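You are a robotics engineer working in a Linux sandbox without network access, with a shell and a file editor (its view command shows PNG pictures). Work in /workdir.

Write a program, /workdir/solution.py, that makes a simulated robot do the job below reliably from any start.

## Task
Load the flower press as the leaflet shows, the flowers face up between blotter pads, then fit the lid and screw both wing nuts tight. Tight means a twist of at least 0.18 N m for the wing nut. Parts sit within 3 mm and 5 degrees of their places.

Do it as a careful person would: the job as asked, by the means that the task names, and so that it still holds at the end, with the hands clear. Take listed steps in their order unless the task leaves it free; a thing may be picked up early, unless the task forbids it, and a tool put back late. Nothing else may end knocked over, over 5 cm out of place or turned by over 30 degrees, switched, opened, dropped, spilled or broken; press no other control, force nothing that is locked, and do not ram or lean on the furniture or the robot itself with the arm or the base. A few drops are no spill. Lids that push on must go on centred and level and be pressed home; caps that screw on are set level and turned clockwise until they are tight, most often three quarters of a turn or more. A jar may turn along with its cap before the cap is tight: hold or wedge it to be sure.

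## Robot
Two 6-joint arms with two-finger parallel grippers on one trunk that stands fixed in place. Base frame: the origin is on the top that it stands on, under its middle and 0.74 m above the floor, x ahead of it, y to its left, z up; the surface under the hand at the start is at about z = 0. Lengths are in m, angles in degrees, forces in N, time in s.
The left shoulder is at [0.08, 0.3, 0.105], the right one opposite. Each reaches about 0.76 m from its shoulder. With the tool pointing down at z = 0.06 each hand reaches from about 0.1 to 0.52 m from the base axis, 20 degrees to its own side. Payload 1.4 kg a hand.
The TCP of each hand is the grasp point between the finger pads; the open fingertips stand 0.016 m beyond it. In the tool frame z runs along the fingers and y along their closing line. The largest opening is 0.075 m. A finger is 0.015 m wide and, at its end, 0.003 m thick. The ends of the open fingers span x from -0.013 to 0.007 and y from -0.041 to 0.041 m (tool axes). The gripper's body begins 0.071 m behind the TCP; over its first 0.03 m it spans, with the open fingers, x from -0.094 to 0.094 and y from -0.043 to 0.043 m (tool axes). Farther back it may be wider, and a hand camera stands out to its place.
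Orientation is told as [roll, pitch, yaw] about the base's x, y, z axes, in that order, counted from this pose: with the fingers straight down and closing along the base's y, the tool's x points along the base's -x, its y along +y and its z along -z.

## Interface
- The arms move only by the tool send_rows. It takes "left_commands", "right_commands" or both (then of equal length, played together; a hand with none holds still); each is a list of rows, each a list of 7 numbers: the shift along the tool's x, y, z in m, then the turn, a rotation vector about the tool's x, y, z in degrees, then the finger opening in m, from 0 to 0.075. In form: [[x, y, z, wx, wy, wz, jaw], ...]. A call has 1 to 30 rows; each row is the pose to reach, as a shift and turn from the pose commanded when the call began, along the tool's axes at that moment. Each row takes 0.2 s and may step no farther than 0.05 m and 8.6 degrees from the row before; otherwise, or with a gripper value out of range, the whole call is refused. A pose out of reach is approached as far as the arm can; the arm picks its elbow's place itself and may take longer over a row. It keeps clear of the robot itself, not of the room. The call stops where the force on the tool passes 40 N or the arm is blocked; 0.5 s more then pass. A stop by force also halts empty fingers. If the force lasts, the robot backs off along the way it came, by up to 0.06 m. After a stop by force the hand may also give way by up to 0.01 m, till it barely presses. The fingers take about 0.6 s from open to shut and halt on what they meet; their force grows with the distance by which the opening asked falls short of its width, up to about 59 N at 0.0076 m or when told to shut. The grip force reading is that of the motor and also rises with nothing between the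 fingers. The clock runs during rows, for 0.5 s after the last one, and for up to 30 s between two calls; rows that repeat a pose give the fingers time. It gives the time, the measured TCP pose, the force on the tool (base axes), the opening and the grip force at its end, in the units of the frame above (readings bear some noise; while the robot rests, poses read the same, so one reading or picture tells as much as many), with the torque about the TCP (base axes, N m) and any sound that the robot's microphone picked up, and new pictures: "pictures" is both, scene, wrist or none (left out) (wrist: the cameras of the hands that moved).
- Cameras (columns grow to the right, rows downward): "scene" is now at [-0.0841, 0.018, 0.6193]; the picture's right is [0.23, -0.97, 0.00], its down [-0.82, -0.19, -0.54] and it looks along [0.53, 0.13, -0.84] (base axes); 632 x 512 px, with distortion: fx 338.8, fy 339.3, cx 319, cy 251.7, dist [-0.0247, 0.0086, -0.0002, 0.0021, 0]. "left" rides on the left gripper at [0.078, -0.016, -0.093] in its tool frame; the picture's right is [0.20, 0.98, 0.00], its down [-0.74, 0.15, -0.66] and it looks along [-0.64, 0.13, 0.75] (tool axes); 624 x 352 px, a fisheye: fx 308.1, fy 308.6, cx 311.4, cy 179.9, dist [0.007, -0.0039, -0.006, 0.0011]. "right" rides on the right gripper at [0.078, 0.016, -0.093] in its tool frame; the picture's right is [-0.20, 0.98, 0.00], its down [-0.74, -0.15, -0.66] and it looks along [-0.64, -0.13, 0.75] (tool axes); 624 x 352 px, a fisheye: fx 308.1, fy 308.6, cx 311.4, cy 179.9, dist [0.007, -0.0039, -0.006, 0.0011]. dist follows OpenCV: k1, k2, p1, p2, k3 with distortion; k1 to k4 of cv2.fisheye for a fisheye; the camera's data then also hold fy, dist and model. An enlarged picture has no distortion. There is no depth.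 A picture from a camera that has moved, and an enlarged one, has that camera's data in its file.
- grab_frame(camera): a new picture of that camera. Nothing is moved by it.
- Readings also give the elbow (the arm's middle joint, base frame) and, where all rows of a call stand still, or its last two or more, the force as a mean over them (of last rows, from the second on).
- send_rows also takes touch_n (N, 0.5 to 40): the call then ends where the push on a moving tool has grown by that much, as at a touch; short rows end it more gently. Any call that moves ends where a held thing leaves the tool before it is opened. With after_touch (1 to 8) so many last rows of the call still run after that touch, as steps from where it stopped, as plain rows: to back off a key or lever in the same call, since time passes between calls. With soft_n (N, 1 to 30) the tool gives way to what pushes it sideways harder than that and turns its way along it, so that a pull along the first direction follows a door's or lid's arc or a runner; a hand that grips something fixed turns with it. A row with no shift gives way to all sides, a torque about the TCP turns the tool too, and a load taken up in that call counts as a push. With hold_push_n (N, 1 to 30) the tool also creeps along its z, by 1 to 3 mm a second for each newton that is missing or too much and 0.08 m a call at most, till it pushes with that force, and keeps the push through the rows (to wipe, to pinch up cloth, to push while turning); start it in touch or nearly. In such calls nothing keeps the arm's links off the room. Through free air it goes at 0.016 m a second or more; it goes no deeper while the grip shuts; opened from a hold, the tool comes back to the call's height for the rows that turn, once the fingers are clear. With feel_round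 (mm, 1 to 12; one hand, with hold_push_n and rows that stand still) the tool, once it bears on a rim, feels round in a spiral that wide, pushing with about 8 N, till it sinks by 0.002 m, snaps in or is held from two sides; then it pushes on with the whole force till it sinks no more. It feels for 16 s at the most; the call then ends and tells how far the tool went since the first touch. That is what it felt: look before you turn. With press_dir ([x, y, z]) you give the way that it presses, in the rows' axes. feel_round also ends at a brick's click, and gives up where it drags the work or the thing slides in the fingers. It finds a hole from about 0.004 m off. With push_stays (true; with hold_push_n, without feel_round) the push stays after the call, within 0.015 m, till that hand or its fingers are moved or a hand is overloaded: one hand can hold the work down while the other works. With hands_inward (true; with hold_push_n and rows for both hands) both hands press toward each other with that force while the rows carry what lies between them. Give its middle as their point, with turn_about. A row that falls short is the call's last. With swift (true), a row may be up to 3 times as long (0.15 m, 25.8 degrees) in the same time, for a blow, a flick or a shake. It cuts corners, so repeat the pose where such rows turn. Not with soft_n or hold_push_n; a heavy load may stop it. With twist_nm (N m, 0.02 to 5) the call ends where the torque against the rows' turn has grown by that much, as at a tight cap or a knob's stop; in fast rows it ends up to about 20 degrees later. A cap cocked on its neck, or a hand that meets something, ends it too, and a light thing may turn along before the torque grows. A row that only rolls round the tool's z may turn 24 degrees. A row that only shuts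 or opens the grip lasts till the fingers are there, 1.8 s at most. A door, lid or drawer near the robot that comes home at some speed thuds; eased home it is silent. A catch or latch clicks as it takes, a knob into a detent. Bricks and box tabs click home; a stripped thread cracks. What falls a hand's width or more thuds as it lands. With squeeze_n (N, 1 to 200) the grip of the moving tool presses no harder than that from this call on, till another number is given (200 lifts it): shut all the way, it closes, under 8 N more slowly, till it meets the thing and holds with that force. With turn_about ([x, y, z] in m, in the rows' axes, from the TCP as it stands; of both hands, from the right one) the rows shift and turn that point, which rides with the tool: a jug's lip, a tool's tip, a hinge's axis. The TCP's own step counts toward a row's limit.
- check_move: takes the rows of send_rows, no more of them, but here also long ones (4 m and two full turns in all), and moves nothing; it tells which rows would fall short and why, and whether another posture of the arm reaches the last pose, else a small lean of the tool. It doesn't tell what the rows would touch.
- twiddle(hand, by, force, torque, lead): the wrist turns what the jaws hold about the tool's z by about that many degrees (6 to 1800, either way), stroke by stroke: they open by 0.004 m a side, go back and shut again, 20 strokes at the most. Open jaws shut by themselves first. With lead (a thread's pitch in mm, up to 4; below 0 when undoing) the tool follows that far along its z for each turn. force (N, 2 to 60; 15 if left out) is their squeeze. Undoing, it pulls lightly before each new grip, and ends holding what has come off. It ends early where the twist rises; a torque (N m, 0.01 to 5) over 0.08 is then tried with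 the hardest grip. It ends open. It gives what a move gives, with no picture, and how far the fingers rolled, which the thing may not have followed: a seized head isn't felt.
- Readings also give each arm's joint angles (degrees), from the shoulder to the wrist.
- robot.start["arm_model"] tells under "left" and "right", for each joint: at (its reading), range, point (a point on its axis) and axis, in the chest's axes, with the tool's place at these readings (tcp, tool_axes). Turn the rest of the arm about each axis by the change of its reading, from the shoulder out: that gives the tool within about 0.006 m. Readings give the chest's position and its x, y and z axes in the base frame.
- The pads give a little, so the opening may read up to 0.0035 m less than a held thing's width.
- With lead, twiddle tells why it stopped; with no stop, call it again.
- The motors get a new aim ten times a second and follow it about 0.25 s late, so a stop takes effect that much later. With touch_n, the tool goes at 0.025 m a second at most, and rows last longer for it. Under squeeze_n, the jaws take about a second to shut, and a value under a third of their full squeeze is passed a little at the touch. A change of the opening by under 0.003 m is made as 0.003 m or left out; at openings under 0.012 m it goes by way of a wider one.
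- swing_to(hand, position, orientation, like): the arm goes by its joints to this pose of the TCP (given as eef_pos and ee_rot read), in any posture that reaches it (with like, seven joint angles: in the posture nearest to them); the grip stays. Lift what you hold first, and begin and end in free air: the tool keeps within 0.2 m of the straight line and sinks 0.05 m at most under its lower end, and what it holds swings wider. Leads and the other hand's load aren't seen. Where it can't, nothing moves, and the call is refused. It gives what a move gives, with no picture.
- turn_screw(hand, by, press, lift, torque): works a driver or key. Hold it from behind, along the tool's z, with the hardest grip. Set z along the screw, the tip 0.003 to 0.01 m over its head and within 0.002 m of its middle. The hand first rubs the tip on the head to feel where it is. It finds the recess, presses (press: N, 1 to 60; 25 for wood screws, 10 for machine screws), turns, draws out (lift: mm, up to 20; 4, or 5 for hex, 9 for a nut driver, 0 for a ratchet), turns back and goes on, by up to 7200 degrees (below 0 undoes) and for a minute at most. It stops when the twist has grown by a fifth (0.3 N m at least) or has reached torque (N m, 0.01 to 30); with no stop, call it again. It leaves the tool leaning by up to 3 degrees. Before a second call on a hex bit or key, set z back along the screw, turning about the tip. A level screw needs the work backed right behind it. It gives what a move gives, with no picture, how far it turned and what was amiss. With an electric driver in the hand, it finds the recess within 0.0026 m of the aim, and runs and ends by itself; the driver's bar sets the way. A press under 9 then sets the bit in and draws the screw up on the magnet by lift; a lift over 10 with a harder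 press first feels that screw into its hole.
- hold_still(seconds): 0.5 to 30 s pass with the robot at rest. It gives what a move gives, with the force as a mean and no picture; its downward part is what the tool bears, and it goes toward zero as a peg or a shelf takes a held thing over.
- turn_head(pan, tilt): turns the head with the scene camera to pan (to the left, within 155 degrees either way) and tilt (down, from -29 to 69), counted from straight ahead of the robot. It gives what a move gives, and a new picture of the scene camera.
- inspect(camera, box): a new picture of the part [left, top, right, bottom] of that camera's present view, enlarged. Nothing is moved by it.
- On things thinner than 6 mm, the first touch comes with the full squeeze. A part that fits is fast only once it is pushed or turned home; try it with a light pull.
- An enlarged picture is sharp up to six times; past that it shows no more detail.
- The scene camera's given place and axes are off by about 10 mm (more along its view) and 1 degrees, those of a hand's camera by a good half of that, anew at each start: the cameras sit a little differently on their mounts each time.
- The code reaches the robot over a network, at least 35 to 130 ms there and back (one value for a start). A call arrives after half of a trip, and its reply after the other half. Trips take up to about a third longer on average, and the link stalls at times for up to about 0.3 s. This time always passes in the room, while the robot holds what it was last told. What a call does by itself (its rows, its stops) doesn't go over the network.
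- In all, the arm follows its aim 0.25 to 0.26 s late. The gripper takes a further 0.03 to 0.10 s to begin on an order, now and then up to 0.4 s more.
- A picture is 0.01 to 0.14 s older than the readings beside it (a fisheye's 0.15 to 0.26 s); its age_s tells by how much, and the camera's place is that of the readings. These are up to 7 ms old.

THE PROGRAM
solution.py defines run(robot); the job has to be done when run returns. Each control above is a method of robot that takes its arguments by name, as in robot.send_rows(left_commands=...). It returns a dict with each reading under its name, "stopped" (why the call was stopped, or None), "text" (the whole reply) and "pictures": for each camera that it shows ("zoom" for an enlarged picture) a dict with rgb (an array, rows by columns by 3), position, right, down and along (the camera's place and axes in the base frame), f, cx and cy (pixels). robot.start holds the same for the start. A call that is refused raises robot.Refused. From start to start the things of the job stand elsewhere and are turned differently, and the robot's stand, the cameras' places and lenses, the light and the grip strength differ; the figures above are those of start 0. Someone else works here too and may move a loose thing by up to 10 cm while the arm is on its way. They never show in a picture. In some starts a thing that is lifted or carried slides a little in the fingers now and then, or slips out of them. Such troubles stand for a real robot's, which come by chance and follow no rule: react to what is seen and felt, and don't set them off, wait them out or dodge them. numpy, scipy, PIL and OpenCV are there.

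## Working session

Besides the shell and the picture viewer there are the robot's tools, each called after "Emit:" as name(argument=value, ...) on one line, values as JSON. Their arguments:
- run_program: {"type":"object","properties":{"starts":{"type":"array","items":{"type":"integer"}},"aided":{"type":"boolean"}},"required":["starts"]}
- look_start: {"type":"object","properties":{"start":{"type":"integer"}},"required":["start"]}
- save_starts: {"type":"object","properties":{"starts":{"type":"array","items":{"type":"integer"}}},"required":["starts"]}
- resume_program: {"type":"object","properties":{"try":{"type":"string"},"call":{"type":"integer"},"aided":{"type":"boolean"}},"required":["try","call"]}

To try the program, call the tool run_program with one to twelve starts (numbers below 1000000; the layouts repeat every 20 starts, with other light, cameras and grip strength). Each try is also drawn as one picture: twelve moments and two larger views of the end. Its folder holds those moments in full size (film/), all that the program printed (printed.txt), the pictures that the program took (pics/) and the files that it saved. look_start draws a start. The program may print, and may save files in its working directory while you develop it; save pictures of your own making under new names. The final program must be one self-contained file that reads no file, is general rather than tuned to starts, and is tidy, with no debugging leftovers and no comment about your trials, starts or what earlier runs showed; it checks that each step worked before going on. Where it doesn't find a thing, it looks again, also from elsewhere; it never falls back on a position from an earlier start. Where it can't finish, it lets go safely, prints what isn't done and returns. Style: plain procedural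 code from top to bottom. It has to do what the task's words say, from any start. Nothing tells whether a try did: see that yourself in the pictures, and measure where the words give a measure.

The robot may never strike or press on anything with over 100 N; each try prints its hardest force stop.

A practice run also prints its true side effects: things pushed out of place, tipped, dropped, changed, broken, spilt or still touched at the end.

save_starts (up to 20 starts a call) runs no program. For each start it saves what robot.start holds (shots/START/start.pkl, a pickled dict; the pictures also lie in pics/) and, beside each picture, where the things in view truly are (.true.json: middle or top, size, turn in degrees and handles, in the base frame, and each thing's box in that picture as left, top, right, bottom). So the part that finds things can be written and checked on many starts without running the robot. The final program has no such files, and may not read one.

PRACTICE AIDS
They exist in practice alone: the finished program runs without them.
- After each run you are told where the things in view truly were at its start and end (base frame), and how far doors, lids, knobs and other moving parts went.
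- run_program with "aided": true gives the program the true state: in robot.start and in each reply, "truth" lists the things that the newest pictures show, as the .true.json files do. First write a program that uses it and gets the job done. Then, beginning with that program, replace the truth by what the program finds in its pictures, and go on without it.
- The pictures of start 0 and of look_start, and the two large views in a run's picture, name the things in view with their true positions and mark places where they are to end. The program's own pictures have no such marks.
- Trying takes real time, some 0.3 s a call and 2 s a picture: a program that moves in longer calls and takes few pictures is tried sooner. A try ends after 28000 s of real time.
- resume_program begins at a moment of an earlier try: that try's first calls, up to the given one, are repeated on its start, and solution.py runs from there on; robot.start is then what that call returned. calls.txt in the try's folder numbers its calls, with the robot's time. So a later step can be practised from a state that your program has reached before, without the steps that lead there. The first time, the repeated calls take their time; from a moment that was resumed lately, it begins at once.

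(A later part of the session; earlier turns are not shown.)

View /workdir/tmp/a.png

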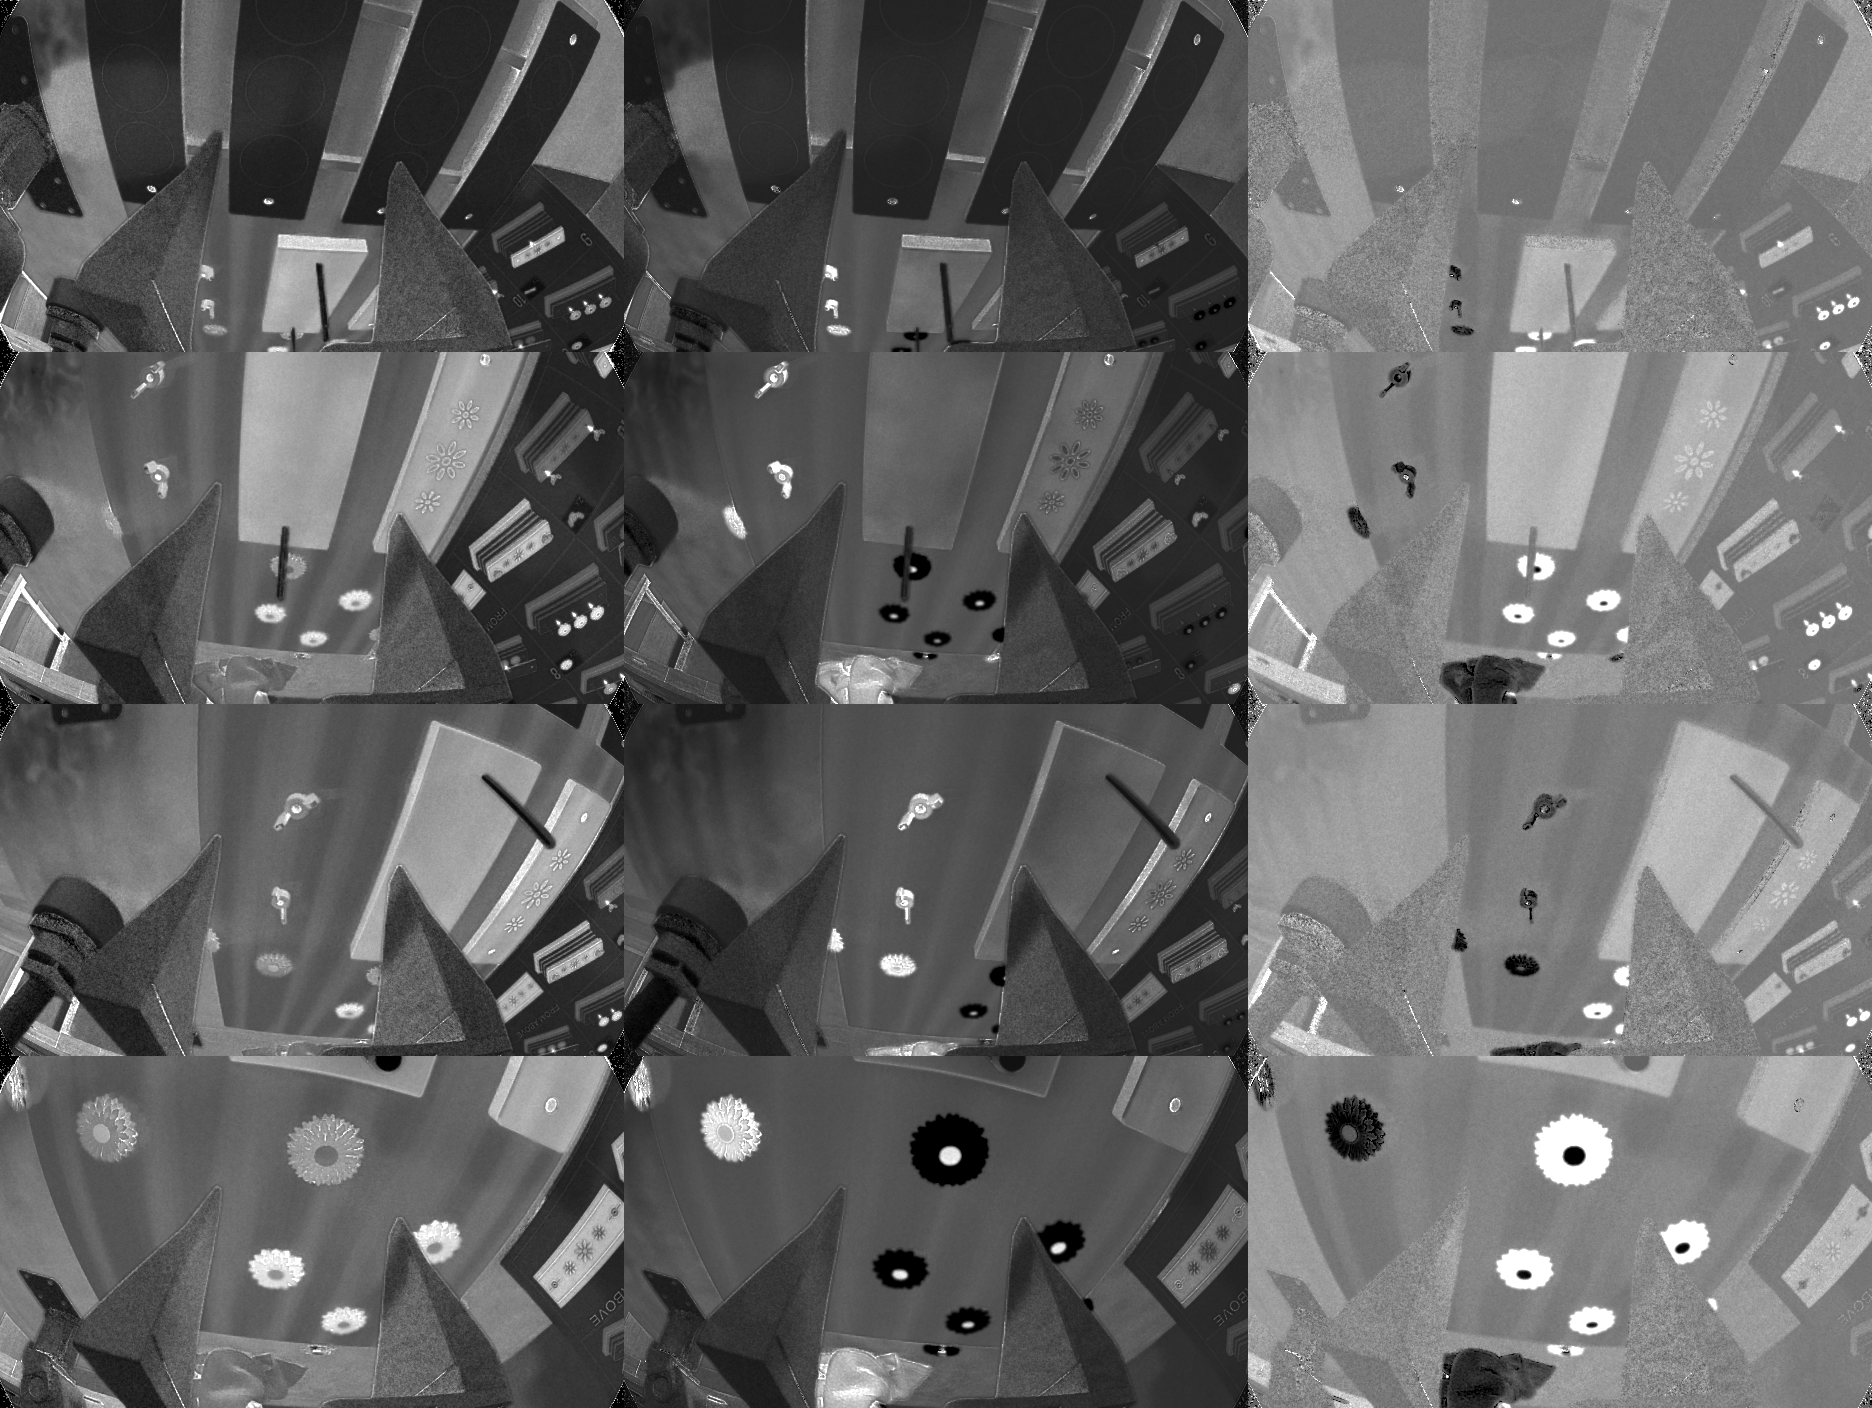

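```bash
cd /workdir && mkdir -p src
cat > src/00_head.py <<'EOF'
"""Loads the flower press as its leaflet shows, fits the lid and screws both wing nuts tight.

The arms' readings are off by some degrees, so the program first calibrates arms and cameras on the
parts, whose shapes it knows. The left hand then does the work at the press; the right hand passes
it the flowers that lie beyond its reach.
"""
from types import SimpleNamespace as Bag

import cv2
import numpy as np
from scipy.ndimage import gaussian_filter1d
from scipy.optimize import least_squares, nnls

DEG = np.pi / 180
UP = np.array([0.0, 0.0, 1.0])

# The kit, in metres. Slabs are given as half length, half width and thickness.
LAYERS = ("yellow", "purple", "pink")
SLAB = {"base": (0.105, 0.040, 0.014), "pad": (0.100, 0.028, 0.006), "lid": (0.105, 0.029, 0.012)}
BOARD_TOP = 0.008
RESTING_TOP = {"base": 0.022, "pad": 0.022, "lid": 0.020}
BOLT_X, BOLT_R, BOLT_TOP = 0.083, 0.003, 0.096
SPOT_PITCH, SPOT_R = 0.048, 0.02075
FLOWER_R, FLOWER_H = 0.019, 0.009

# The robot.
JOINTS = [0, 1, 3, 4, 5, 6]
TIP = 0.016
OPEN = 0.075
TRAVEL_Z = 0.128
RUN_UP = np.array([1.0, 1.0, 1.0, -1.0, 1.0, 1.0])

job = Bag()


class Trouble(Exception):
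    """A step that could not be done."""


EOF
cat > src/10_geom.py <<'EOF'
# ---------------------------------------------------------------- geometry

def spin(vector):
    return cv2.Rodrigues(np.array(vector, float))[0]


def spin_vector(R):
    axis = np.array([R[2, 1] - R[1, 2], R[0, 2] - R[2, 0], R[1, 0] - R[0, 1]]) / 2
    sine, cosine = np.linalg.norm(axis), (R[0, 0] + R[1, 1] + R[2, 2] - 1) / 2
    if sine < 1e-4:
        return axis if cosine > 0 else cv2.Rodrigues(np.ascontiguousarray(R))[0].ravel()
    return axis * np.arctan2(sine, cosine) / sine


def pose(R=np.eye(3), p=(0, 0, 0)):
    T = np.eye(4)
    T[:3, :3], T[:3, 3] = R, p
    return T


def inverse(T):
    return pose(T[:3, :3].T, -T[:3, :3].T @ T[:3, 3])


def apply(T, points):
    return np.asarray(points, float) @ T[:3, :3].T + T[:3, 3]


def nudged(T, twist):
    """The pose shifted, and turned about its own origin, along the base's axes."""
    return pose(spin(twist[3:]) @ T[:3, :3], T[:3, 3] + twist[:3])


def gap(goal, T):
    return np.r_[goal[:3, 3] - T[:3, 3], spin_vector(goal[:3, :3] @ T[:3, :3].T)]


def raised(T, dz):
    return pose(T[:3, :3], T[:3, 3] + dz * UP)


def level(x, y, z, yaw):
    return pose(spin(yaw * UP), (x, y, z))


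def heading(T):
    return np.arctan2(T[1, 0], T[0, 0])


def tilt(T):
    return np.arccos(min(1.0, abs(T[2, 2])))


def wrap(angle, period=2 * np.pi):
    return (angle + period / 2) % period - period / 2


def unit(v):
    return v / (np.linalg.norm(v, axis=-1, keepdims=True) + 1e-12)


def apart(a, b):
    return float(np.hypot(a[0] - b[0], a[1] - b[1]))


def squared(axes):
    U, _, V = np.linalg.svd(np.array(axes, float).T)
    return U @ V


def hand_axes(yaw, lean=0.0, roll=0.0):
    """Fingers down, the hand's camera facing along yaw; lean swings the fingertips that way."""
    return spin(yaw * UP) @ spin([0, -lean, 0]) @ spin([roll, 0, 0]) @ np.diag([-1.0, 1.0, -1.0])


EOF
cat > src/20_arm.py <<'EOF'
# ---------------------------------------------------------------- arms

def make_arm(name, start):
    model, chest = start["arm_model"][name], np.array(start["chest position"])
    arm = Bag(name=name, zero=np.array(model["at"])[JOINTS] * DEG,
              limits=np.array(model["range"])[JOINTS] * DEG,
              points=np.array(model["point"])[JOINTS] + chest,
              axes=unit(np.array(model["axis"])[JOINTS]),
              home=pose(squared(model["tool_axes"]), np.array(model["tcp"]) + chest))
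    arm.command = arm.home
    arm.motor = arm.zero.copy()
    arm.slack = np.zeros(6)
    arm.lag = np.array([[-0.6, -1.6, -1.2, -1.0, -0.9, -1.1], [0.55, 1.1, 1.1, 1.0, 1.0, 1.1]]) * DEG
    arm.mount = inverse(arm.home) @ camera_pose(start["pictures"][name])
    arm.errors = ERROR_MEAN.copy()
    arm.jaw = arm.width = OPEN
    arm.squeeze = None
    arm.tint = None
    return arm


# An arm's errors: joint offsets, play, sag for each metre of lever, shift and turn of the camera.
ERROR_MEAN = np.r_[np.zeros(6), np.array([0.2, 0, 0, 0.2, 0.2, 0.2]) * DEG, np.zeros(9)]
ERROR_SPREAD = np.r_[np.full(6, 3 * DEG), np.full(6, 0.05 * DEG), np.full(3, 1.5 * DEG),
                     np.full(3, 0.005), np.full(3, 1 * DEG)]


def chain(arm, q):
    """The tool's pose at these joint angles, and each joint's place and axis."""
    R, p, places, axes = np.eye(3), np.zeros(3), [], []
    for point, axis, turn in zip(arm.points, arm.axes, q - arm.zero):
        places.append(R @ point + p)
        axes.append(R @ axis)
        R = R @ spin(axis * turn)
        p = places[-1] - R @ point
    return pose(R, p) @ arm.home, np.array(places), np.array(axes)


def jacobian(point, places, axes):
    return np.vstack([np.cross(axes, point - places).T, axes.T])


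def solve(arm, T, seed):
    """The joint angles nearest to the seed that give this pose, or None."""
    q = seed.copy()
    for _ in range(40):
        here, places, axes = chain(arm, q)
        miss = gap(T, here)
        if np.abs(miss).max() < 2e-6:
            return q
        J = jacobian(here[:3, 3], places, axes)
        step = np.linalg.solve(J.T @ J + 1e-6 * np.eye(6), J.T @ miss)
        q += step * min(1.0, 0.4 / np.abs(step).max())
    return None


def bend(arm, q, errors):
    """By how much the links stand off their motors, play aside."""
    T, places, axes = chain(arm, q)
    lever = np.cross(axes[1:4], places[5] - places[1:4]) @ -UP
    return errors[:6] + np.r_[0, errors[12:15] * lever, 0, 0]


def links(arm, motor, slack, errors):
    return motor + bend(arm, motor, errors) + errors[6:12] * slack


def posture(arm):
    return links(arm, arm.motor, arm.slack, arm.errors)


def tool(arm):
    """Where the tool truly is."""
    return chain(arm, posture(arm))[0]


def within_limits(arm, q, margin=2.5 * DEG):
    motor = q - arm.errors[:6]
    return bool(np.all(motor > arm.limits[:, 0] + margin) and np.all(motor < arm.limits[:, 1] - margin)
                and motor[2] > 24 * DEG)


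def reach(arm, T, margin=2.5 * DEG):
    """The elbow-up posture for a pose of the tool, or None if the arm cannot take it."""
    away = T[:3, 3] - 0.166 * T[:3, 2] - arm.points[0]
    azimuth = np.arctan2(away[1], away[0])
    facing = np.arctan2(-T[0, 1], T[1, 1])
    sense = np.sign(arm.axes[[0, 5], 2])
    seed = np.array([azimuth * sense[0], 0.3, 1.5, 1.3, np.pi / 2, wrap(facing - azimuth) * sense[1]])
    q = solve(arm, T, seed)
    return q if q is not None and within_limits(arm, q, margin) else None


def read_pose(reply, name):
    roll, pitch, yaw = np.array(reply[name + "_ee_rot"]) * DEG
    return pose(hand_axes(yaw, -pitch, roll), reply[name + "_eef_pos"])


def take_reading(arm, reply):
    rough = np.array(reply[arm.name + "_joint angles"])[JOINTS] * DEG
    picture = (reply.get("pictures") or {}).get(arm.name)
    read = camera_pose(picture) @ inverse(arm.mount) if picture else read_pose(reply, arm.name)
    motor = solve(arm, read, rough)
    if motor is None or np.abs(motor - rough).max() > 0.5 * DEG:
        motor = rough
    arm.slack = np.clip(arm.slack - (motor - arm.motor) / np.maximum(arm.errors[6:12], 0.02 * DEG), -1, 1)
    arm.motor, arm.width, arm.reply = motor, reply[arm.name + "_width"], reply


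def send(arm, commands, jaws=None, **options):
    """Plays joint commands as rows, with more rows between those that lie too far apart."""
    jaws = [arm.jaw] * len(commands) if jaws is None else jaws
    steps, last = [], arm.command
    for q, jaw in zip(commands, jaws):
        T = chain(arm, q)[0]
        way = gap(T, last)
        turn = spin_vector(last[:3, :3].T @ T[:3, :3])
        widest = 23 if np.linalg.norm(way[:3]) < 1e-6 and np.hypot(*turn[:2]) < 1e-5 else 8.4
        count = int(max(np.linalg.norm(way[:3]) / 0.048, np.linalg.norm(turn) / (widest * DEG))) + 1
        steps += [(nudged(last, way * k / count), jaw) for k in range(1, count + 1)]
        last = T
    for first in range(0, len(steps), 30):
        rows = []
        for T, jaw in steps[first:first + 30]:
            local = inverse(arm.command) @ T
            rows.append([float(v) for v in (*local[:3, 3], *spin_vector(local[:3, :3]) / DEG, jaw)])
        extra = {k: v for k, v in options.items() if k != "pictures" or first + 30 >= len(steps)}
        reply = job.robot.send_rows(**{arm.name + "_commands": rows}, **extra)
        arm.command, arm.jaw = T, jaw
        take_reading(arm, reply)
        if reply["stopped"] or any("out of reach" in key for key in reply):
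            arm.command = read_pose(reply, arm.name)
            return False
    return True


def motor_for(arm, q, direction):
    """The motor angles that bring the links to q, coming along the direction."""
    return q - bend(arm, q - arm.errors[:6], arm.errors) + arm.errors[6:12] * direction


def lag_along(arm, direction):
    """How far a command must lead its motor to overcome friction; midway for a joint at rest."""
    return arm.lag.mean(0) + direction * (arm.lag[1] - arm.lag[0]) / 2


def commands_for(arm, path):
    """Joint commands that make the links follow a path in spite of friction and play."""
    commands, at, motor, direction = [], posture(arm), arm.motor, np.zeros(6)
    for q in path:
        moves = np.abs(q - at) > 0.08 * DEG
        direction = np.where(moves, np.sign(q - at), direction)
        motor = np.where(moves, motor_for(arm, q, direction), motor)
        at = np.where(moves, q, at)
        commands.append(motor + lag_along(arm, direction))
    return commands, motor, direction


def route(arm, start, goal, step):
    """Postures from one to another, with the tool on a straight line."""
    a, b = chain(arm, start)[0], chain(arm, goal)[0]
    count = int(max(np.linalg.norm(b[:3, 3] - a[:3, 3]) / step, np.abs(goal - start).max() / (7.5 * DEG))) + 1
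    path = []
    for share in np.arange(1, count + 1) / count:
        rough = start + share * (goal - start)
        q = solve(arm, pose(chain(arm, rough)[0][:3, :3], a[:3, 3] + share * (b[:3, 3] - a[:3, 3])), rough)
        path.append(q if q is not None and within_limits(arm, q, 1.5 * DEG) else rough)
    return path


def run_up(arm, q):
    """Commands that back every joint off and bring it to q from the same side as always."""
    motor = motor_for(arm, q, RUN_UP)
    back = motor - RUN_UP * 0.9 * DEG + lag_along(arm, -RUN_UP)
    end = motor + lag_along(arm, RUN_UP)
    ramp = [end - RUN_UP * short * DEG for short in (0.9, 0.6, 0.3, 0, 0, 0)]
    return [back, back] + ramp + [motor + lag_along(arm, 0)], motor


def learn_lag(arm, motor, direction, rate):
    miss = np.clip(motor - arm.motor, -0.5 * DEG, 0.5 * DEG)
    arm.lag[0] += rate * miss * (direction < 0)
    arm.lag[1] += rate * miss * (direction > 0)


def move(arm, goals, step=0.03, exact=False, jaw=None, **options):
    """Takes the tool through these poses. An exact move ends with a run-up, which needs free air."""
    path, q = [], posture(arm)
    for T in goals:
        goal = reach(arm, T, 1.2 * DEG)
        if goal is None:
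            raise Trouble("the %s hand cannot reach %s" % (arm.name, T[:3, 3].round(3)))
        path += route(arm, q, goal, step)
        q = goal
    if exact:
        ending, motor = run_up(arm, q)
        commands = commands_for(arm, path[:-1])[0] + ending
    else:
        commands, motor, direction = commands_for(arm, path)
        commands += [commands[-1]] * 2 + [motor + lag_along(arm, 0)]
    done = send(arm, commands, None if jaw is None else [jaw] * len(commands), **options)
    if done and exact:
        arm.slack = -RUN_UP
        learn_lag(arm, motor, RUN_UP, 0.6)
    return done


def settle(arm, goal, tolerance, point=(0, 0, TIP), span=0.02):
    """Brings a point that rides with the tool to its goal; span is the lever on which yaw counts."""
    weights = np.array([1, 1, 0.6, 0.015, 0.015, span])
    work = pose(p=point)
    primed = bool(np.all(arm.slack * RUN_UP < -0.5))
    for _ in range(14):
        T, places, axes = chain(arm, posture(arm))
        miss = weights * gap(goal @ work, T @ work)
        if np.linalg.norm(miss) < tolerance:
            return True
        J = weights[:, None] * jacobian((T @ work)[:3, 3], places, axes) * RUN_UP
        step = nnls(np.vstack([J, np.diag([0.03, 0.06, 0.06, 0.02, 0.015, 0.005])]), np.r_[miss, np.zeros(6)])[0]
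        step[step < 0.04 * DEG] = 0
        if primed and step.any() and np.linalg.norm(J @ step - miss) < 0.8 * tolerance:
            motor, direction = arm.motor + RUN_UP * step, RUN_UP * (step > 0)
            send(arm, [motor + lag_along(arm, direction)] * 3 + [motor + lag_along(arm, 0)])
            learn_lag(arm, motor, direction, 0.5)
        else:
            move(arm, [goal], exact=True)
            primed = True
    return False


def highest(arm, T, z):
    """The pose lifted to a height; drawn in toward the shoulder where the arm needs that."""
    inward = unit((arm.points[0] - T[:3, 3]) * [1, 1, 0])
    for pull in np.arange(0, 0.2, 0.01):
        lifted = pose(T[:3, :3], np.r_[T[:2, 3], max(z, T[2, 3])] + pull * inward)
        if reach(arm, lifted) is not None:
            return lifted
    return T


def travel(arm, goal, height=TRAVEL_Z, **options):
    """Goes up, across and down to the goal."""
    here = tool(arm)
    over = [highest(arm, T, height) for T in (here, goal) if T[2, 3] < height - 0.005]
    return move(arm, [T for T in over if reach(arm, T, 1.2 * DEG) is not None] + [goal], **options)


def set_jaw(arm, opening, rows=1, **options):
    rest = arm.motor + lag_along(arm, 0)
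    send(arm, [rest] * rows, [opening] * rows, **options)
    return arm.width


def park(arm):
    """Takes the hand to its own side, out of the scene camera's way."""
    side = np.sign(arm.points[0][1])
    x, y = arm.points[0][:2] + ((0.10, 0.20) if side > 0 else (0.22, -0.10))
    goal = pose(hand_axes(35 * DEG if side > 0 else 0), (x, y, TRAVEL_Z))
    if apart(tool(arm)[:3, 3], goal[:3, 3]) > 0.03:
        travel(arm, goal, step=0.04)


EOF
cat > src/30_cam.py <<'EOF'
# ---------------------------------------------------------------- pictures

def camera_pose(picture):
    return pose(squared([picture["right"], picture["down"], picture["along"]]), picture["position"])


def project(view, points):
    """The pixels at which points of the base frame show."""
    lens = view.lens
    x, y, z = np.moveaxis((np.asarray(points, float) - view.T[:3, 3]) @ view.T[:3, :3], -1, 0)
    if lens.get("model") == "fisheye":
        radius = np.hypot(x, y) + 1e-12
        angle = np.minimum(np.arctan2(radius, z), 1.5)
        scale = angle * np.polyval([*lens["dist"][::-1], 1], angle ** 2) / radius
        u, v = x * scale, y * scale
    else:
        u, v = x / np.maximum(z, 1e-3), y / np.maximum(z, 1e-3)
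        if "dist" in lens:
            k1, k2, p1, p2, k3 = lens["dist"]
            r2 = np.minimum(u * u + v * v, 4)
            scale = 1 + r2 * (k1 + r2 * (k2 + r2 * k3))
            u, v = (u * scale + 2 * p1 * u * v + p2 * (r2 + 2 * u * u),
                    v * scale + p1 * (r2 + 2 * v * v) + 2 * p2 * u * v)
    return np.stack([lens["cx"] + lens["f"] * u, lens["cy"] + lens.get("fy", lens["f"]) * v], -1).clip(-3e3, 3e3)


def sample(image, pixels, outside=0.0):
    grid = pixels.reshape(len(pixels), -1, 2).astype(np.float32)
    values = cv2.remap(image, grid[..., 0], grid[..., 1], cv2.INTER_LINEAR,
                       borderMode=cv2.BORDER_CONSTANT, borderValue=(outside,) * 4)
    return values.reshape(pixels.shape[:-1] + image.shape[2:])


def make_view(picture, T, tint):
    """A picture with its camera's pose, and two hue maps that count from the board's colour."""
    rgb = np.asarray(picture["rgb"], np.float32) + 4
    log = np.log(rgb)
    tint = (0, 0) if tint is None else tint
    view = Bag(lens={k: v for k, v in picture.items() if k != "rgb"}, T=T, rgb=rgb,
               red=log[..., 0] - log[..., 1] - np.float32(tint[0]),
               yellow=log[..., 1] - log[..., 2] - np.float32(tint[1]),
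               light=rgb.mean(2), clear=np.ones(rgb.shape[:2], np.float32))
    view.clear[:3] = view.clear[-3:] = view.clear[:, :3] = view.clear[:, -3:] = 0
    return view


def hide(view, corners, margin=3):
    """Marks the part of the picture that a convex body covers."""
    corners = np.asarray(corners)
    share = np.linspace(0, 1, 5)[:, None, None, None]
    points = (corners[:, None] * share + corners[None] * (1 - share)).reshape(-1, 3)
    hull = cv2.convexHull(project(view, points).round().astype(np.int32))
    view.clear = view.clear.copy()
    cv2.fillConvexPoly(view.clear, hull, 0)
    cv2.polylines(view.clear, [hull], True, 0, 2 * margin + 1)


def finger_parts(width):
    """Convex pieces of both fingers, in the tool's frame."""
    rings = [(TIP, -0.005, 0.005, 0.003), (-0.008, -0.014, 0.010, 0.007), (-0.058, -0.030, 0.020, 0.028),
             (-0.075, -0.030, 0.020, 0.028)]
    return [np.array([(x, side * (width / 2 + y), z) for z, x0, x1, thick in rings[k:k + 2]
                      for x in (x0, x1) for y in (0, thick)]) for side in (-1, 1) for k in range(3)]


def eye(arm, motor, slack, errors):
    T = chain(arm, links(arm, motor, slack, errors))[0]
    return T @ nudged(arm.mount, errors[15:])


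def hand_view(arm, picture=None):
    """What the hand's camera sees now."""
    if picture is None:
        reply = arm.reply if arm.name in (arm.reply.get("pictures") or {}) else job.robot.grab_frame(camera=arm.name)
        picture = reply["pictures"][arm.name]
        arm.reply = {}
    view = make_view(picture, eye(arm, arm.motor, arm.slack, arm.errors), arm.tint)
    for part in finger_parts(arm.width):
        hide(view, apply(tool(arm), part), job.finger_margin)
    return view


def zoom_box(view, points):
    pixels = project(view, points)
    height, width = view.clear.shape
    low, high = pixels.min(0).clip(0, [width - 20, height - 20]), pixels.max(0).clip(20, [width, height])
    return [int(low[0]), int(low[1]), int(high[0]), int(high[1])]


def scene_view(points):
    """An enlarged picture from the scene camera that takes in these points."""
    job.scene.T = nudged(job.scene_given, job.scene_errors)
    picture = job.robot.inspect(camera="scene", box=zoom_box(job.scene, points))["pictures"]["zoom"]
    view = make_view(picture, job.scene.T, job.scene_tint)
    for arm in job.arms:
        T, places, _ = chain(arm, posture(arm))
        spine = [arm.points[0] * [1, 1, 0], *places[1:5], T[:3, 3] - 0.06 * T[:3, 2]]
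        for a, b in zip(spine, spine[1:]):
            hide(view, np.vstack([box_corners(0.03, 0.03, -0.03, 0.03) + end for end in (a, b)]))
        for part in finger_parts(arm.width) + [box_corners(0.1, 0.045, -0.11, -0.07)]:
            hide(view, apply(T, part))
    return view


def box_corners(half_x, half_y, low, high):
    return np.array([(x, y, z) for x in (-half_x, half_x) for y in (-half_y, half_y) for z in (low, high)])


def ground_grid(centre, half_x, half_y, z, cell):
    xs, ys = np.arange(-half_x, half_x + 1e-9, cell), np.arange(-half_y, half_y + 1e-9, cell)
    return np.stack(np.broadcast_arrays(centre[0] + xs[:, None], centre[1] + ys[None], z), -1)


def ramp(values, low, high):
    return np.clip((values - low) / (high - low), 0, 1).astype(np.float32)


def likeness(view, kind):
    """From 0 to 1, how much each pixel has the colour of this kind of thing."""
    red, yellow = (cv2.GaussianBlur(channel, (0, 0), 0.8) for channel in (view.red, view.yellow))
    if kind == "pad":
        return ramp(red + 0.5 * yellow, -0.09, -0.19) * ramp(yellow, -0.6, -0.45)
    if kind in ("base", "lid"):
        return ramp(red, 0.07, 0.15) * ramp(yellow, -0.15, -0.02) * ramp(yellow - red, 0.4, 0.2)
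    if kind == "board":
        return ramp(np.abs(red), 0.08, 0.04) * ramp(np.abs(yellow), 0.14, 0.08)
    rosy = ramp(red - 0.45 * yellow, 0.16, 0.3) * ramp(yellow, -0.12, -0.28)
    if kind == "purple":
        return rosy * ramp(red + 0.4 * yellow, 0.0, -0.06)
    if kind == "pink":
        return rosy * ramp(red + 0.4 * yellow, -0.06, 0.0)
    return ramp(yellow - red, 0.18, 0.42)


EOF
cat > src/40_edges.py <<'EOF'
# ---------------------------------------------------------------- fitting known shapes to pictures

# An edge point holds: place, direction along the edge, direction across it, rounding and its look.
PALE_ENDS, DARK_LINE, RED_ENDS, LIGHT_ENDS = range(4)


def straight(a, b, across, look, step=0.005, rounding=0.0):
    a, b = np.array(a, float), np.array(b, float)
    count = max(2, round(np.linalg.norm(b - a) / step))
    return np.array([[*a + (b - a) * (k + 0.5) / count, *unit(b - a), *across, rounding, look]
                     for k in range(count)])


def oval(centre, rx, ry, count, look, inward=False, yaw=0.0):
    angle = (np.arange(count) + 0.5) * 2 * np.pi / count
    cos, sin, zero = np.cos(angle), np.sin(angle), np.zeros(count)
    R = spin(yaw * UP).T
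    return np.c_[np.c_[rx * cos, ry * sin, zero] @ R + centre, unit(np.c_[-rx * sin, ry * cos, zero]) @ R,
                 unit(np.c_[ry * cos, rx * sin, zero]) @ R * (-1 if inward else 1), zero, zero + look]


def placed(T, edges):
    R = T[:3, :3].T
    return np.c_[apply(T, edges[:, :3]), edges[:, 3:6] @ R, edges[:, 6:9] @ R, edges[:, 9:]]


def slab_edges(kind, camera, bolts_from=0.0, holes=True):
    """The edges of a slab, from the middle of its top, as a camera at this place sees them."""
    length, width, thick = SLAB[kind]
    bevel = 0.0 if kind == "pad" else 0.0015
    parts = []
    for out, far, along, half in (((1, 0, 0), length, (0, 1, 0), width), ((0, 1, 0), width, (1, 0, 0), length)):
        for sign in (-1, 1):
            out_, along_ = sign * np.array(out, float), (half - 0.005) * np.array(along, float)
            near = kind != "pad" and camera @ out_ > far
            middle = (far - bevel) * out_ - (thick - bevel if near else bevel) * UP
            parts.append(straight(middle - along_, middle + along_, out_, PALE_ENDS if kind == "pad" else RED_ENDS,
                                  0.006 if half > 0.05 else 0.003, bevel))
    if kind == "pad":
        parts += [oval((k * SPOT_PITCH, 0, 0), SPOT_R, SPOT_R, 28, DARK_LINE) for k in (-1, 0, 1)]
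    if kind != "base" and holes:
        parts += [oval((k * BOLT_X, 0, 0), 0.0042, 0.0042, 10, LIGHT_ENDS, True) for k in (-1, 1)]
    if kind == "lid":
        for x, size in ((-0.04, 0.012), (0.0, 0.018), (0.04, 0.012)):
            for yaw in np.arange(8) * 45 * DEG:
                centre = (x + 0.635 * size * np.cos(yaw), 0.635 * size * np.sin(yaw), 0)
                parts.append(oval(centre, 0.365 * size, 0.15 * size, 4, LIGHT_ENDS, True, yaw))
    if kind == "base":
        for x in (-BOLT_X, BOLT_X):
            across = unit(np.cross(UP, camera - (x, 0, 0)))
            top = BOLT_TOP - RESTING_TOP["base"] - 0.002
            parts += [straight((x, 0, min(bolts_from + 0.003, top - 0.005)), (x, 0, top), side * across,
                               RED_ENDS, 0.005, -BOLT_R) for side in (-1, 1)]
    return np.vstack(parts)


def outline_points(view, edges):
    """Where edges lie as seen from the camera: a rounded edge shows at its silhouette."""
    side = unit(np.cross(edges[:, 3:6], edges[:, :3] - view.T[:3, 3]))
    side *= np.sign((side * edges[:, 6:9]).sum(1))[:, None]
    return edges[:, :3] + edges[:, 9:10] * side, side


def find_edges(view, edges, search):
    """For each edge point, the pixel nearby at which the picture shows such an edge."""
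    points, side = outline_points(view, edges)
    pixel = project(view, points)
    along = unit(project(view, points + 1e-4 * edges[:, 3:6]) - pixel)
    normal = along[:, ::-1] * [-1, 1]
    normal *= np.sign(((project(view, points + 1e-4 * side) - pixel) * normal).sum(1))[:, None]
    offsets = np.arange(-search - 4, search + 4.1, 0.5)
    grid = (pixel[:, None, None] + offsets[None, :, None, None] * normal[:, None, None]
            + np.array([-1.2, 0, 1.2])[None, None, :, None] * along[:, None, None])
    look = edges[:, 10].astype(int)
    profile = np.choose(look[:, None], [sample(channel, grid, 1.0).mean(2)
                                        for channel in (view.rgb[..., 2], view.light, view.red, view.light)])
    brightness = np.where(look[:, None] == RED_ENDS, 1.0, gaussian_filter1d(profile, 4, axis=1))
    response = np.where(look[:, None] == DARK_LINE, gaussian_filter1d(profile, 2.0, axis=1, order=2, truncate=6),
                        -gaussian_filter1d(profile, 2.0, axis=1, order=1))
    strength = response / brightness / np.array([0.015, 0.002, 0.008, 0.015])[look][:, None]
    peak = (response > np.roll(response, 1, 1)) & (response >= np.roll(response, -1, 1)) & (np.abs(offsets) <= search)
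    score = np.where(peak & (strength > 1), np.minimum(strength, 3 + 0.1 * strength), 0)
    score *= np.exp(-0.5 * (offsets / search) ** 2)
    rows, best = np.arange(len(edges)), score.argmax(1).clip(1, len(offsets) - 2)
    before, top, after = (response[rows, best + k] for k in (-1, 0, 1))
    shift = offsets[best] + 0.25 * np.clip((before - after) / np.minimum(before - 2 * top + after, -1e-9), -1, 1)
    found = pixel + shift[:, None] * normal
    visible = sample(view.clear, pixel[:, None])[:, 0] > 0.99
    usable = visible & (score[rows, best] > 0) & (sample(view.clear, found[:, None])[:, 0] > 0.99)
    return points, found, normal, usable, visible


def fit_shape(view, T, edges, spread, searches=(10, 6, 4, 2.5, 2)):
    """Fits a shape's pose to the picture. Spread is how far the first guess may be off, as a twist."""
    guess, prior = T, np.diag(1 / np.asarray(spread, float) ** 2)
    for search in searches:
        points, found, normal, usable, visible = find_edges(view, placed(T, edges), search)
        if usable.sum() < 12:
            return Bag(T=guess, share=0.0, count=0, information=prior * 0)
        local = apply(inverse(T), points[usable])
        found, normal, scale = found[usable], normal[usable], max(0.5, search / 4)
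        for _ in range(4):
            points = apply(T, local)
            pixel = project(view, points)
            miss = ((found - pixel) * normal).sum(1)
            slope = np.stack([((project(view, points + 1e-5 * axis) - pixel) * normal).sum(1) / 1e-5
                              for axis in np.eye(3)], 1)
            J = np.c_[slope, np.cross(points - T[:3, 3], slope)]
            weight = 1 / (1 + (miss / scale) ** 2) / (2 * scale) ** 2
            information = J.T @ (weight[:, None] * J)
            T = nudged(T, np.linalg.solve(information + prior, J.T @ (weight * miss) + prior @ gap(guess, T)))
    count = int((np.abs(miss) < 1.0).sum())
    return Bag(T=T, share=count / visible.sum(), count=count, information=information)


def fit_slab(view, kind, T, spread, searches=(10, 6, 4, 2.5, 2), **options):
    edges = slab_edges(kind, apply(inverse(T), view.T[:3, 3]), **options)
    return fit_shape(view, T, edges, spread, searches)


def slab_candidates(view, kind, centre, half_x, half_y, z, count, yaws=np.arange(0, 180, 4) * DEG):
    """The poses at which a slab's colour and size fit the picture best."""
    cell = 0.003
    length, width, thick = SLAB[kind]
    grid = ground_grid(centre, half_x + 0.12, half_y + 0.12, z - (0 if kind == "pad" else thick / 2), cell)
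    pixels = project(view, grid)
    evidence = (2 * sample(likeness(view, kind), pixels) - 1) * sample(view.clear, pixels)
    offsets = ground_grid((0, 0), 0.126, 0.126, 0, cell)
    scores = []
    for yaw in yaws:
        local = np.abs(offsets @ spin(yaw * UP))
        beyond = np.maximum(local[..., 0] - length, local[..., 1] - width - (0 if kind == "pad" else 0.004))
        inside, rim, ring = beyond < 0, (beyond < 0) & (beyond > -0.01), (beyond > 0) & (beyond < 0.01)
        kernel = 0.25 * inside / inside.sum() + 0.25 * rim / rim.sum() - 0.5 * ring / ring.sum()
        scores.append(cv2.filter2D(evidence, -1, kernel.astype(np.float32), borderType=cv2.BORDER_CONSTANT))
    best, turn = np.max(scores, 0), np.argmax(scores, 0)
    best[(np.abs(grid[..., :2] - centre[:2]) > (half_x, half_y)).any(-1)] = -1
    poses = []
    while len(poses) < count and best.max() > 0.15:
        at = np.unravel_index(best.argmax(), best.shape)
        poses.append(level(*grid[at][:2], z, yaws[turn[at]]))
        best[np.linalg.norm(grid - grid[at], axis=-1) < 0.045] = -1
    return poses


EOF
cat > build.sh <<'EOF'
#!/bin/bash
cd /workdir && cat src/*.py | python3 -c "import sys; print(sys.stdin.read().rstrip())" > core.py && python3 -c "import core"
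EOF
chmod +x build.sh; ./build.sh
cat > dv.py <<'EOF'
import sys; sys.path.insert(0,'/workdir')
import core
from core import *
import json, pickle, glob, time, copy
np.set_printoptions(suppress=True,linewidth=170,precision=4)
def load(f):
    p=json.load(open(f.replace('.png','.json'))); p['rgb']=cv2.imread(f)[...,::-1].copy(); return p
def wr(f,im): cv2.imwrite(f,np.ascontiguousarray(np.clip(im,0,255).astype(np.uint8)[...,::-1]))
def canvas(view,sc=1,mask=True):
    im=(view.rgb-4).copy()
    if mask: im[...,2]+=50*(1-view.clear)
    im=np.clip(im,0,255).astype(np.uint8)
    return cv2.resize(im,None,fx=sc,fy=sc,interpolation=cv2.INTER_CUBIC) if sc!=1 else im
def dots(im,view,pts,col=(0,255,0),sc=1,r=0):
    for a in project(view,np.asarray(pts).reshape(-1,3)): cv2.circle(im,tuple(int(v) for v in np.round((a+.5)*sc-.5)),r,col,-1)
def drawslab(im,view,kind,T,col=(0,255,0),sc=1,**o):
    dots(im,view,outline_points(view,placed(T,slab_edges(kind,apply(inverse(T),view.T[:3,3]),**o)))[0],col,sc,1 if sc>1 else 0)
def tile(ims,cols):
    H=max(i.shape[0] for i in ims); W=max(i.shape[1] for i in ims); ims=[np.pad(i,((0,H-i.shape[0]),(0,W-i.shape[1]),(0,0))) for i in ims]
    while len(ims)%cols: ims.append(ims[0]*0)
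    return np.vstack([np.hstack(ims[k:k+cols]) for k in range(0,len(ims),cols)])
EOF
python3 - <<'EOF'
from dv import *
import pickle
st=pickle.load(open('shots/0/start.pkl','rb'))
for n in('left','right'):
    a=make_arm(n,st); print(a.mount.round(3)[:3], gap(read_pose(st,n),a.home))
    t=time.time(); q=reach(a,a.home); print(q/DEG,time.time()-t)
    for yaw in (-100,-50,50,100): print(reach(a,pose(hand_axes(yaw*DEG),(0.3,a.points[0][1]*0.7,0.1)))/DEG if reach(a,pose(hand_axes(yaw*DEG),(0.3,a.points[0][1]*0.7,0.1))) is not None else None)
a=make_arm('left',st)
for lean in (0,15,30,45):
  print('lean',lean,[(z,[round(r,2) for r in np.arange(0.05,0.75,0.01) if reach(a,pose(hand_axes(0,lean*DEG),(0.06+r,0.3,z))) is not None][::-1][:1]+[round(r,2) for r in np.arange(0.05,0.75,0.01) if reach(a,pose(hand_axes(0,lean*DEG),(0.06+r,0.3,z))) is not None][:1]) for z in(0.025,0.06,0.1,0.128,0.15)].__repr__().replace('np.float64',''))
EOF
```

```text
[[ 0.204 -0.739 -0.642  0.077]
 [ 0.979  0.154  0.134 -0.016]
 [-0.    -0.656  0.755 -0.095]] [-0.0001  0.0003  0.0001 -0.0006  0.0004  0.0001]
[ 0.72 24.87 76.23 79.06 88.93  1.12] 0.0008263587951660156
[ 29.8411  -0.6168 110.8822  69.7358  89.9989 -70.1557]
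[ 24.7518   5.3467 104.66    69.9953  89.9988 -25.245 ]
[ 11.8403   0.755  109.5088  69.7387  89.9974  61.8435]
[ 11.3362  -7.3762 117.1458  70.2322  89.9969 111.3393]
[[-0.201 -0.739 -0.642  0.078]
 [ 0.98  -0.152 -0.132  0.016]
 [-0.    -0.656  0.755 -0.093]] [-0.0001  0.      0.0001  0.0006  0.0007  0.0001]
[ 0.61 25.52 73.72 80.79 88.83  1.01] 0.0005795955657958984
[ 11.3717  -7.3628 117.1273  70.226   89.9982 111.3681]
[ 11.8605   0.7634 109.495   69.7332  89.9984  61.857 ]
[ 24.7589   5.3721 104.6275  69.9922  90.0001 -25.2446]
[ 29.8529  -0.5789 110.8392  69.7307  90.0006 -70.1506]
lean 0 [(0.025, [(0.46), (0.05)]), (0.06, [(0.43), (0.05)]), (0.1, [(0.4), (0.05)]), (0.128, [(0.36), (0.09)]), (0.15, [(0.32), (0.13)])]
lean 15 [(0.025, [(0.52), (0.05)]), (0.06, [(0.51), (0.05)]), (0.1, [(0.49), (0.05)]), (0.128, [(0.47), (0.07)]), (0.15, [(0.45), (0.09)])]
lean 30 [(0.025, [(0.59), (0.09)]), (0.06, [(0.58), (0.09)]), (0.1, [(0.56), (0.09)]), (0.128, [(0.54), (0.09)]), (0.15, [(0.53), (0.09)])]
lean 45 [(0.025, [(0.65), (0.13)]), (0.06, [(0.64), (0.12)]), (0.1, [(0.63), (0.12)]), (0.128, [(0.62), (0.12)]), (0.15, [(0.61), (0.12)])]
```

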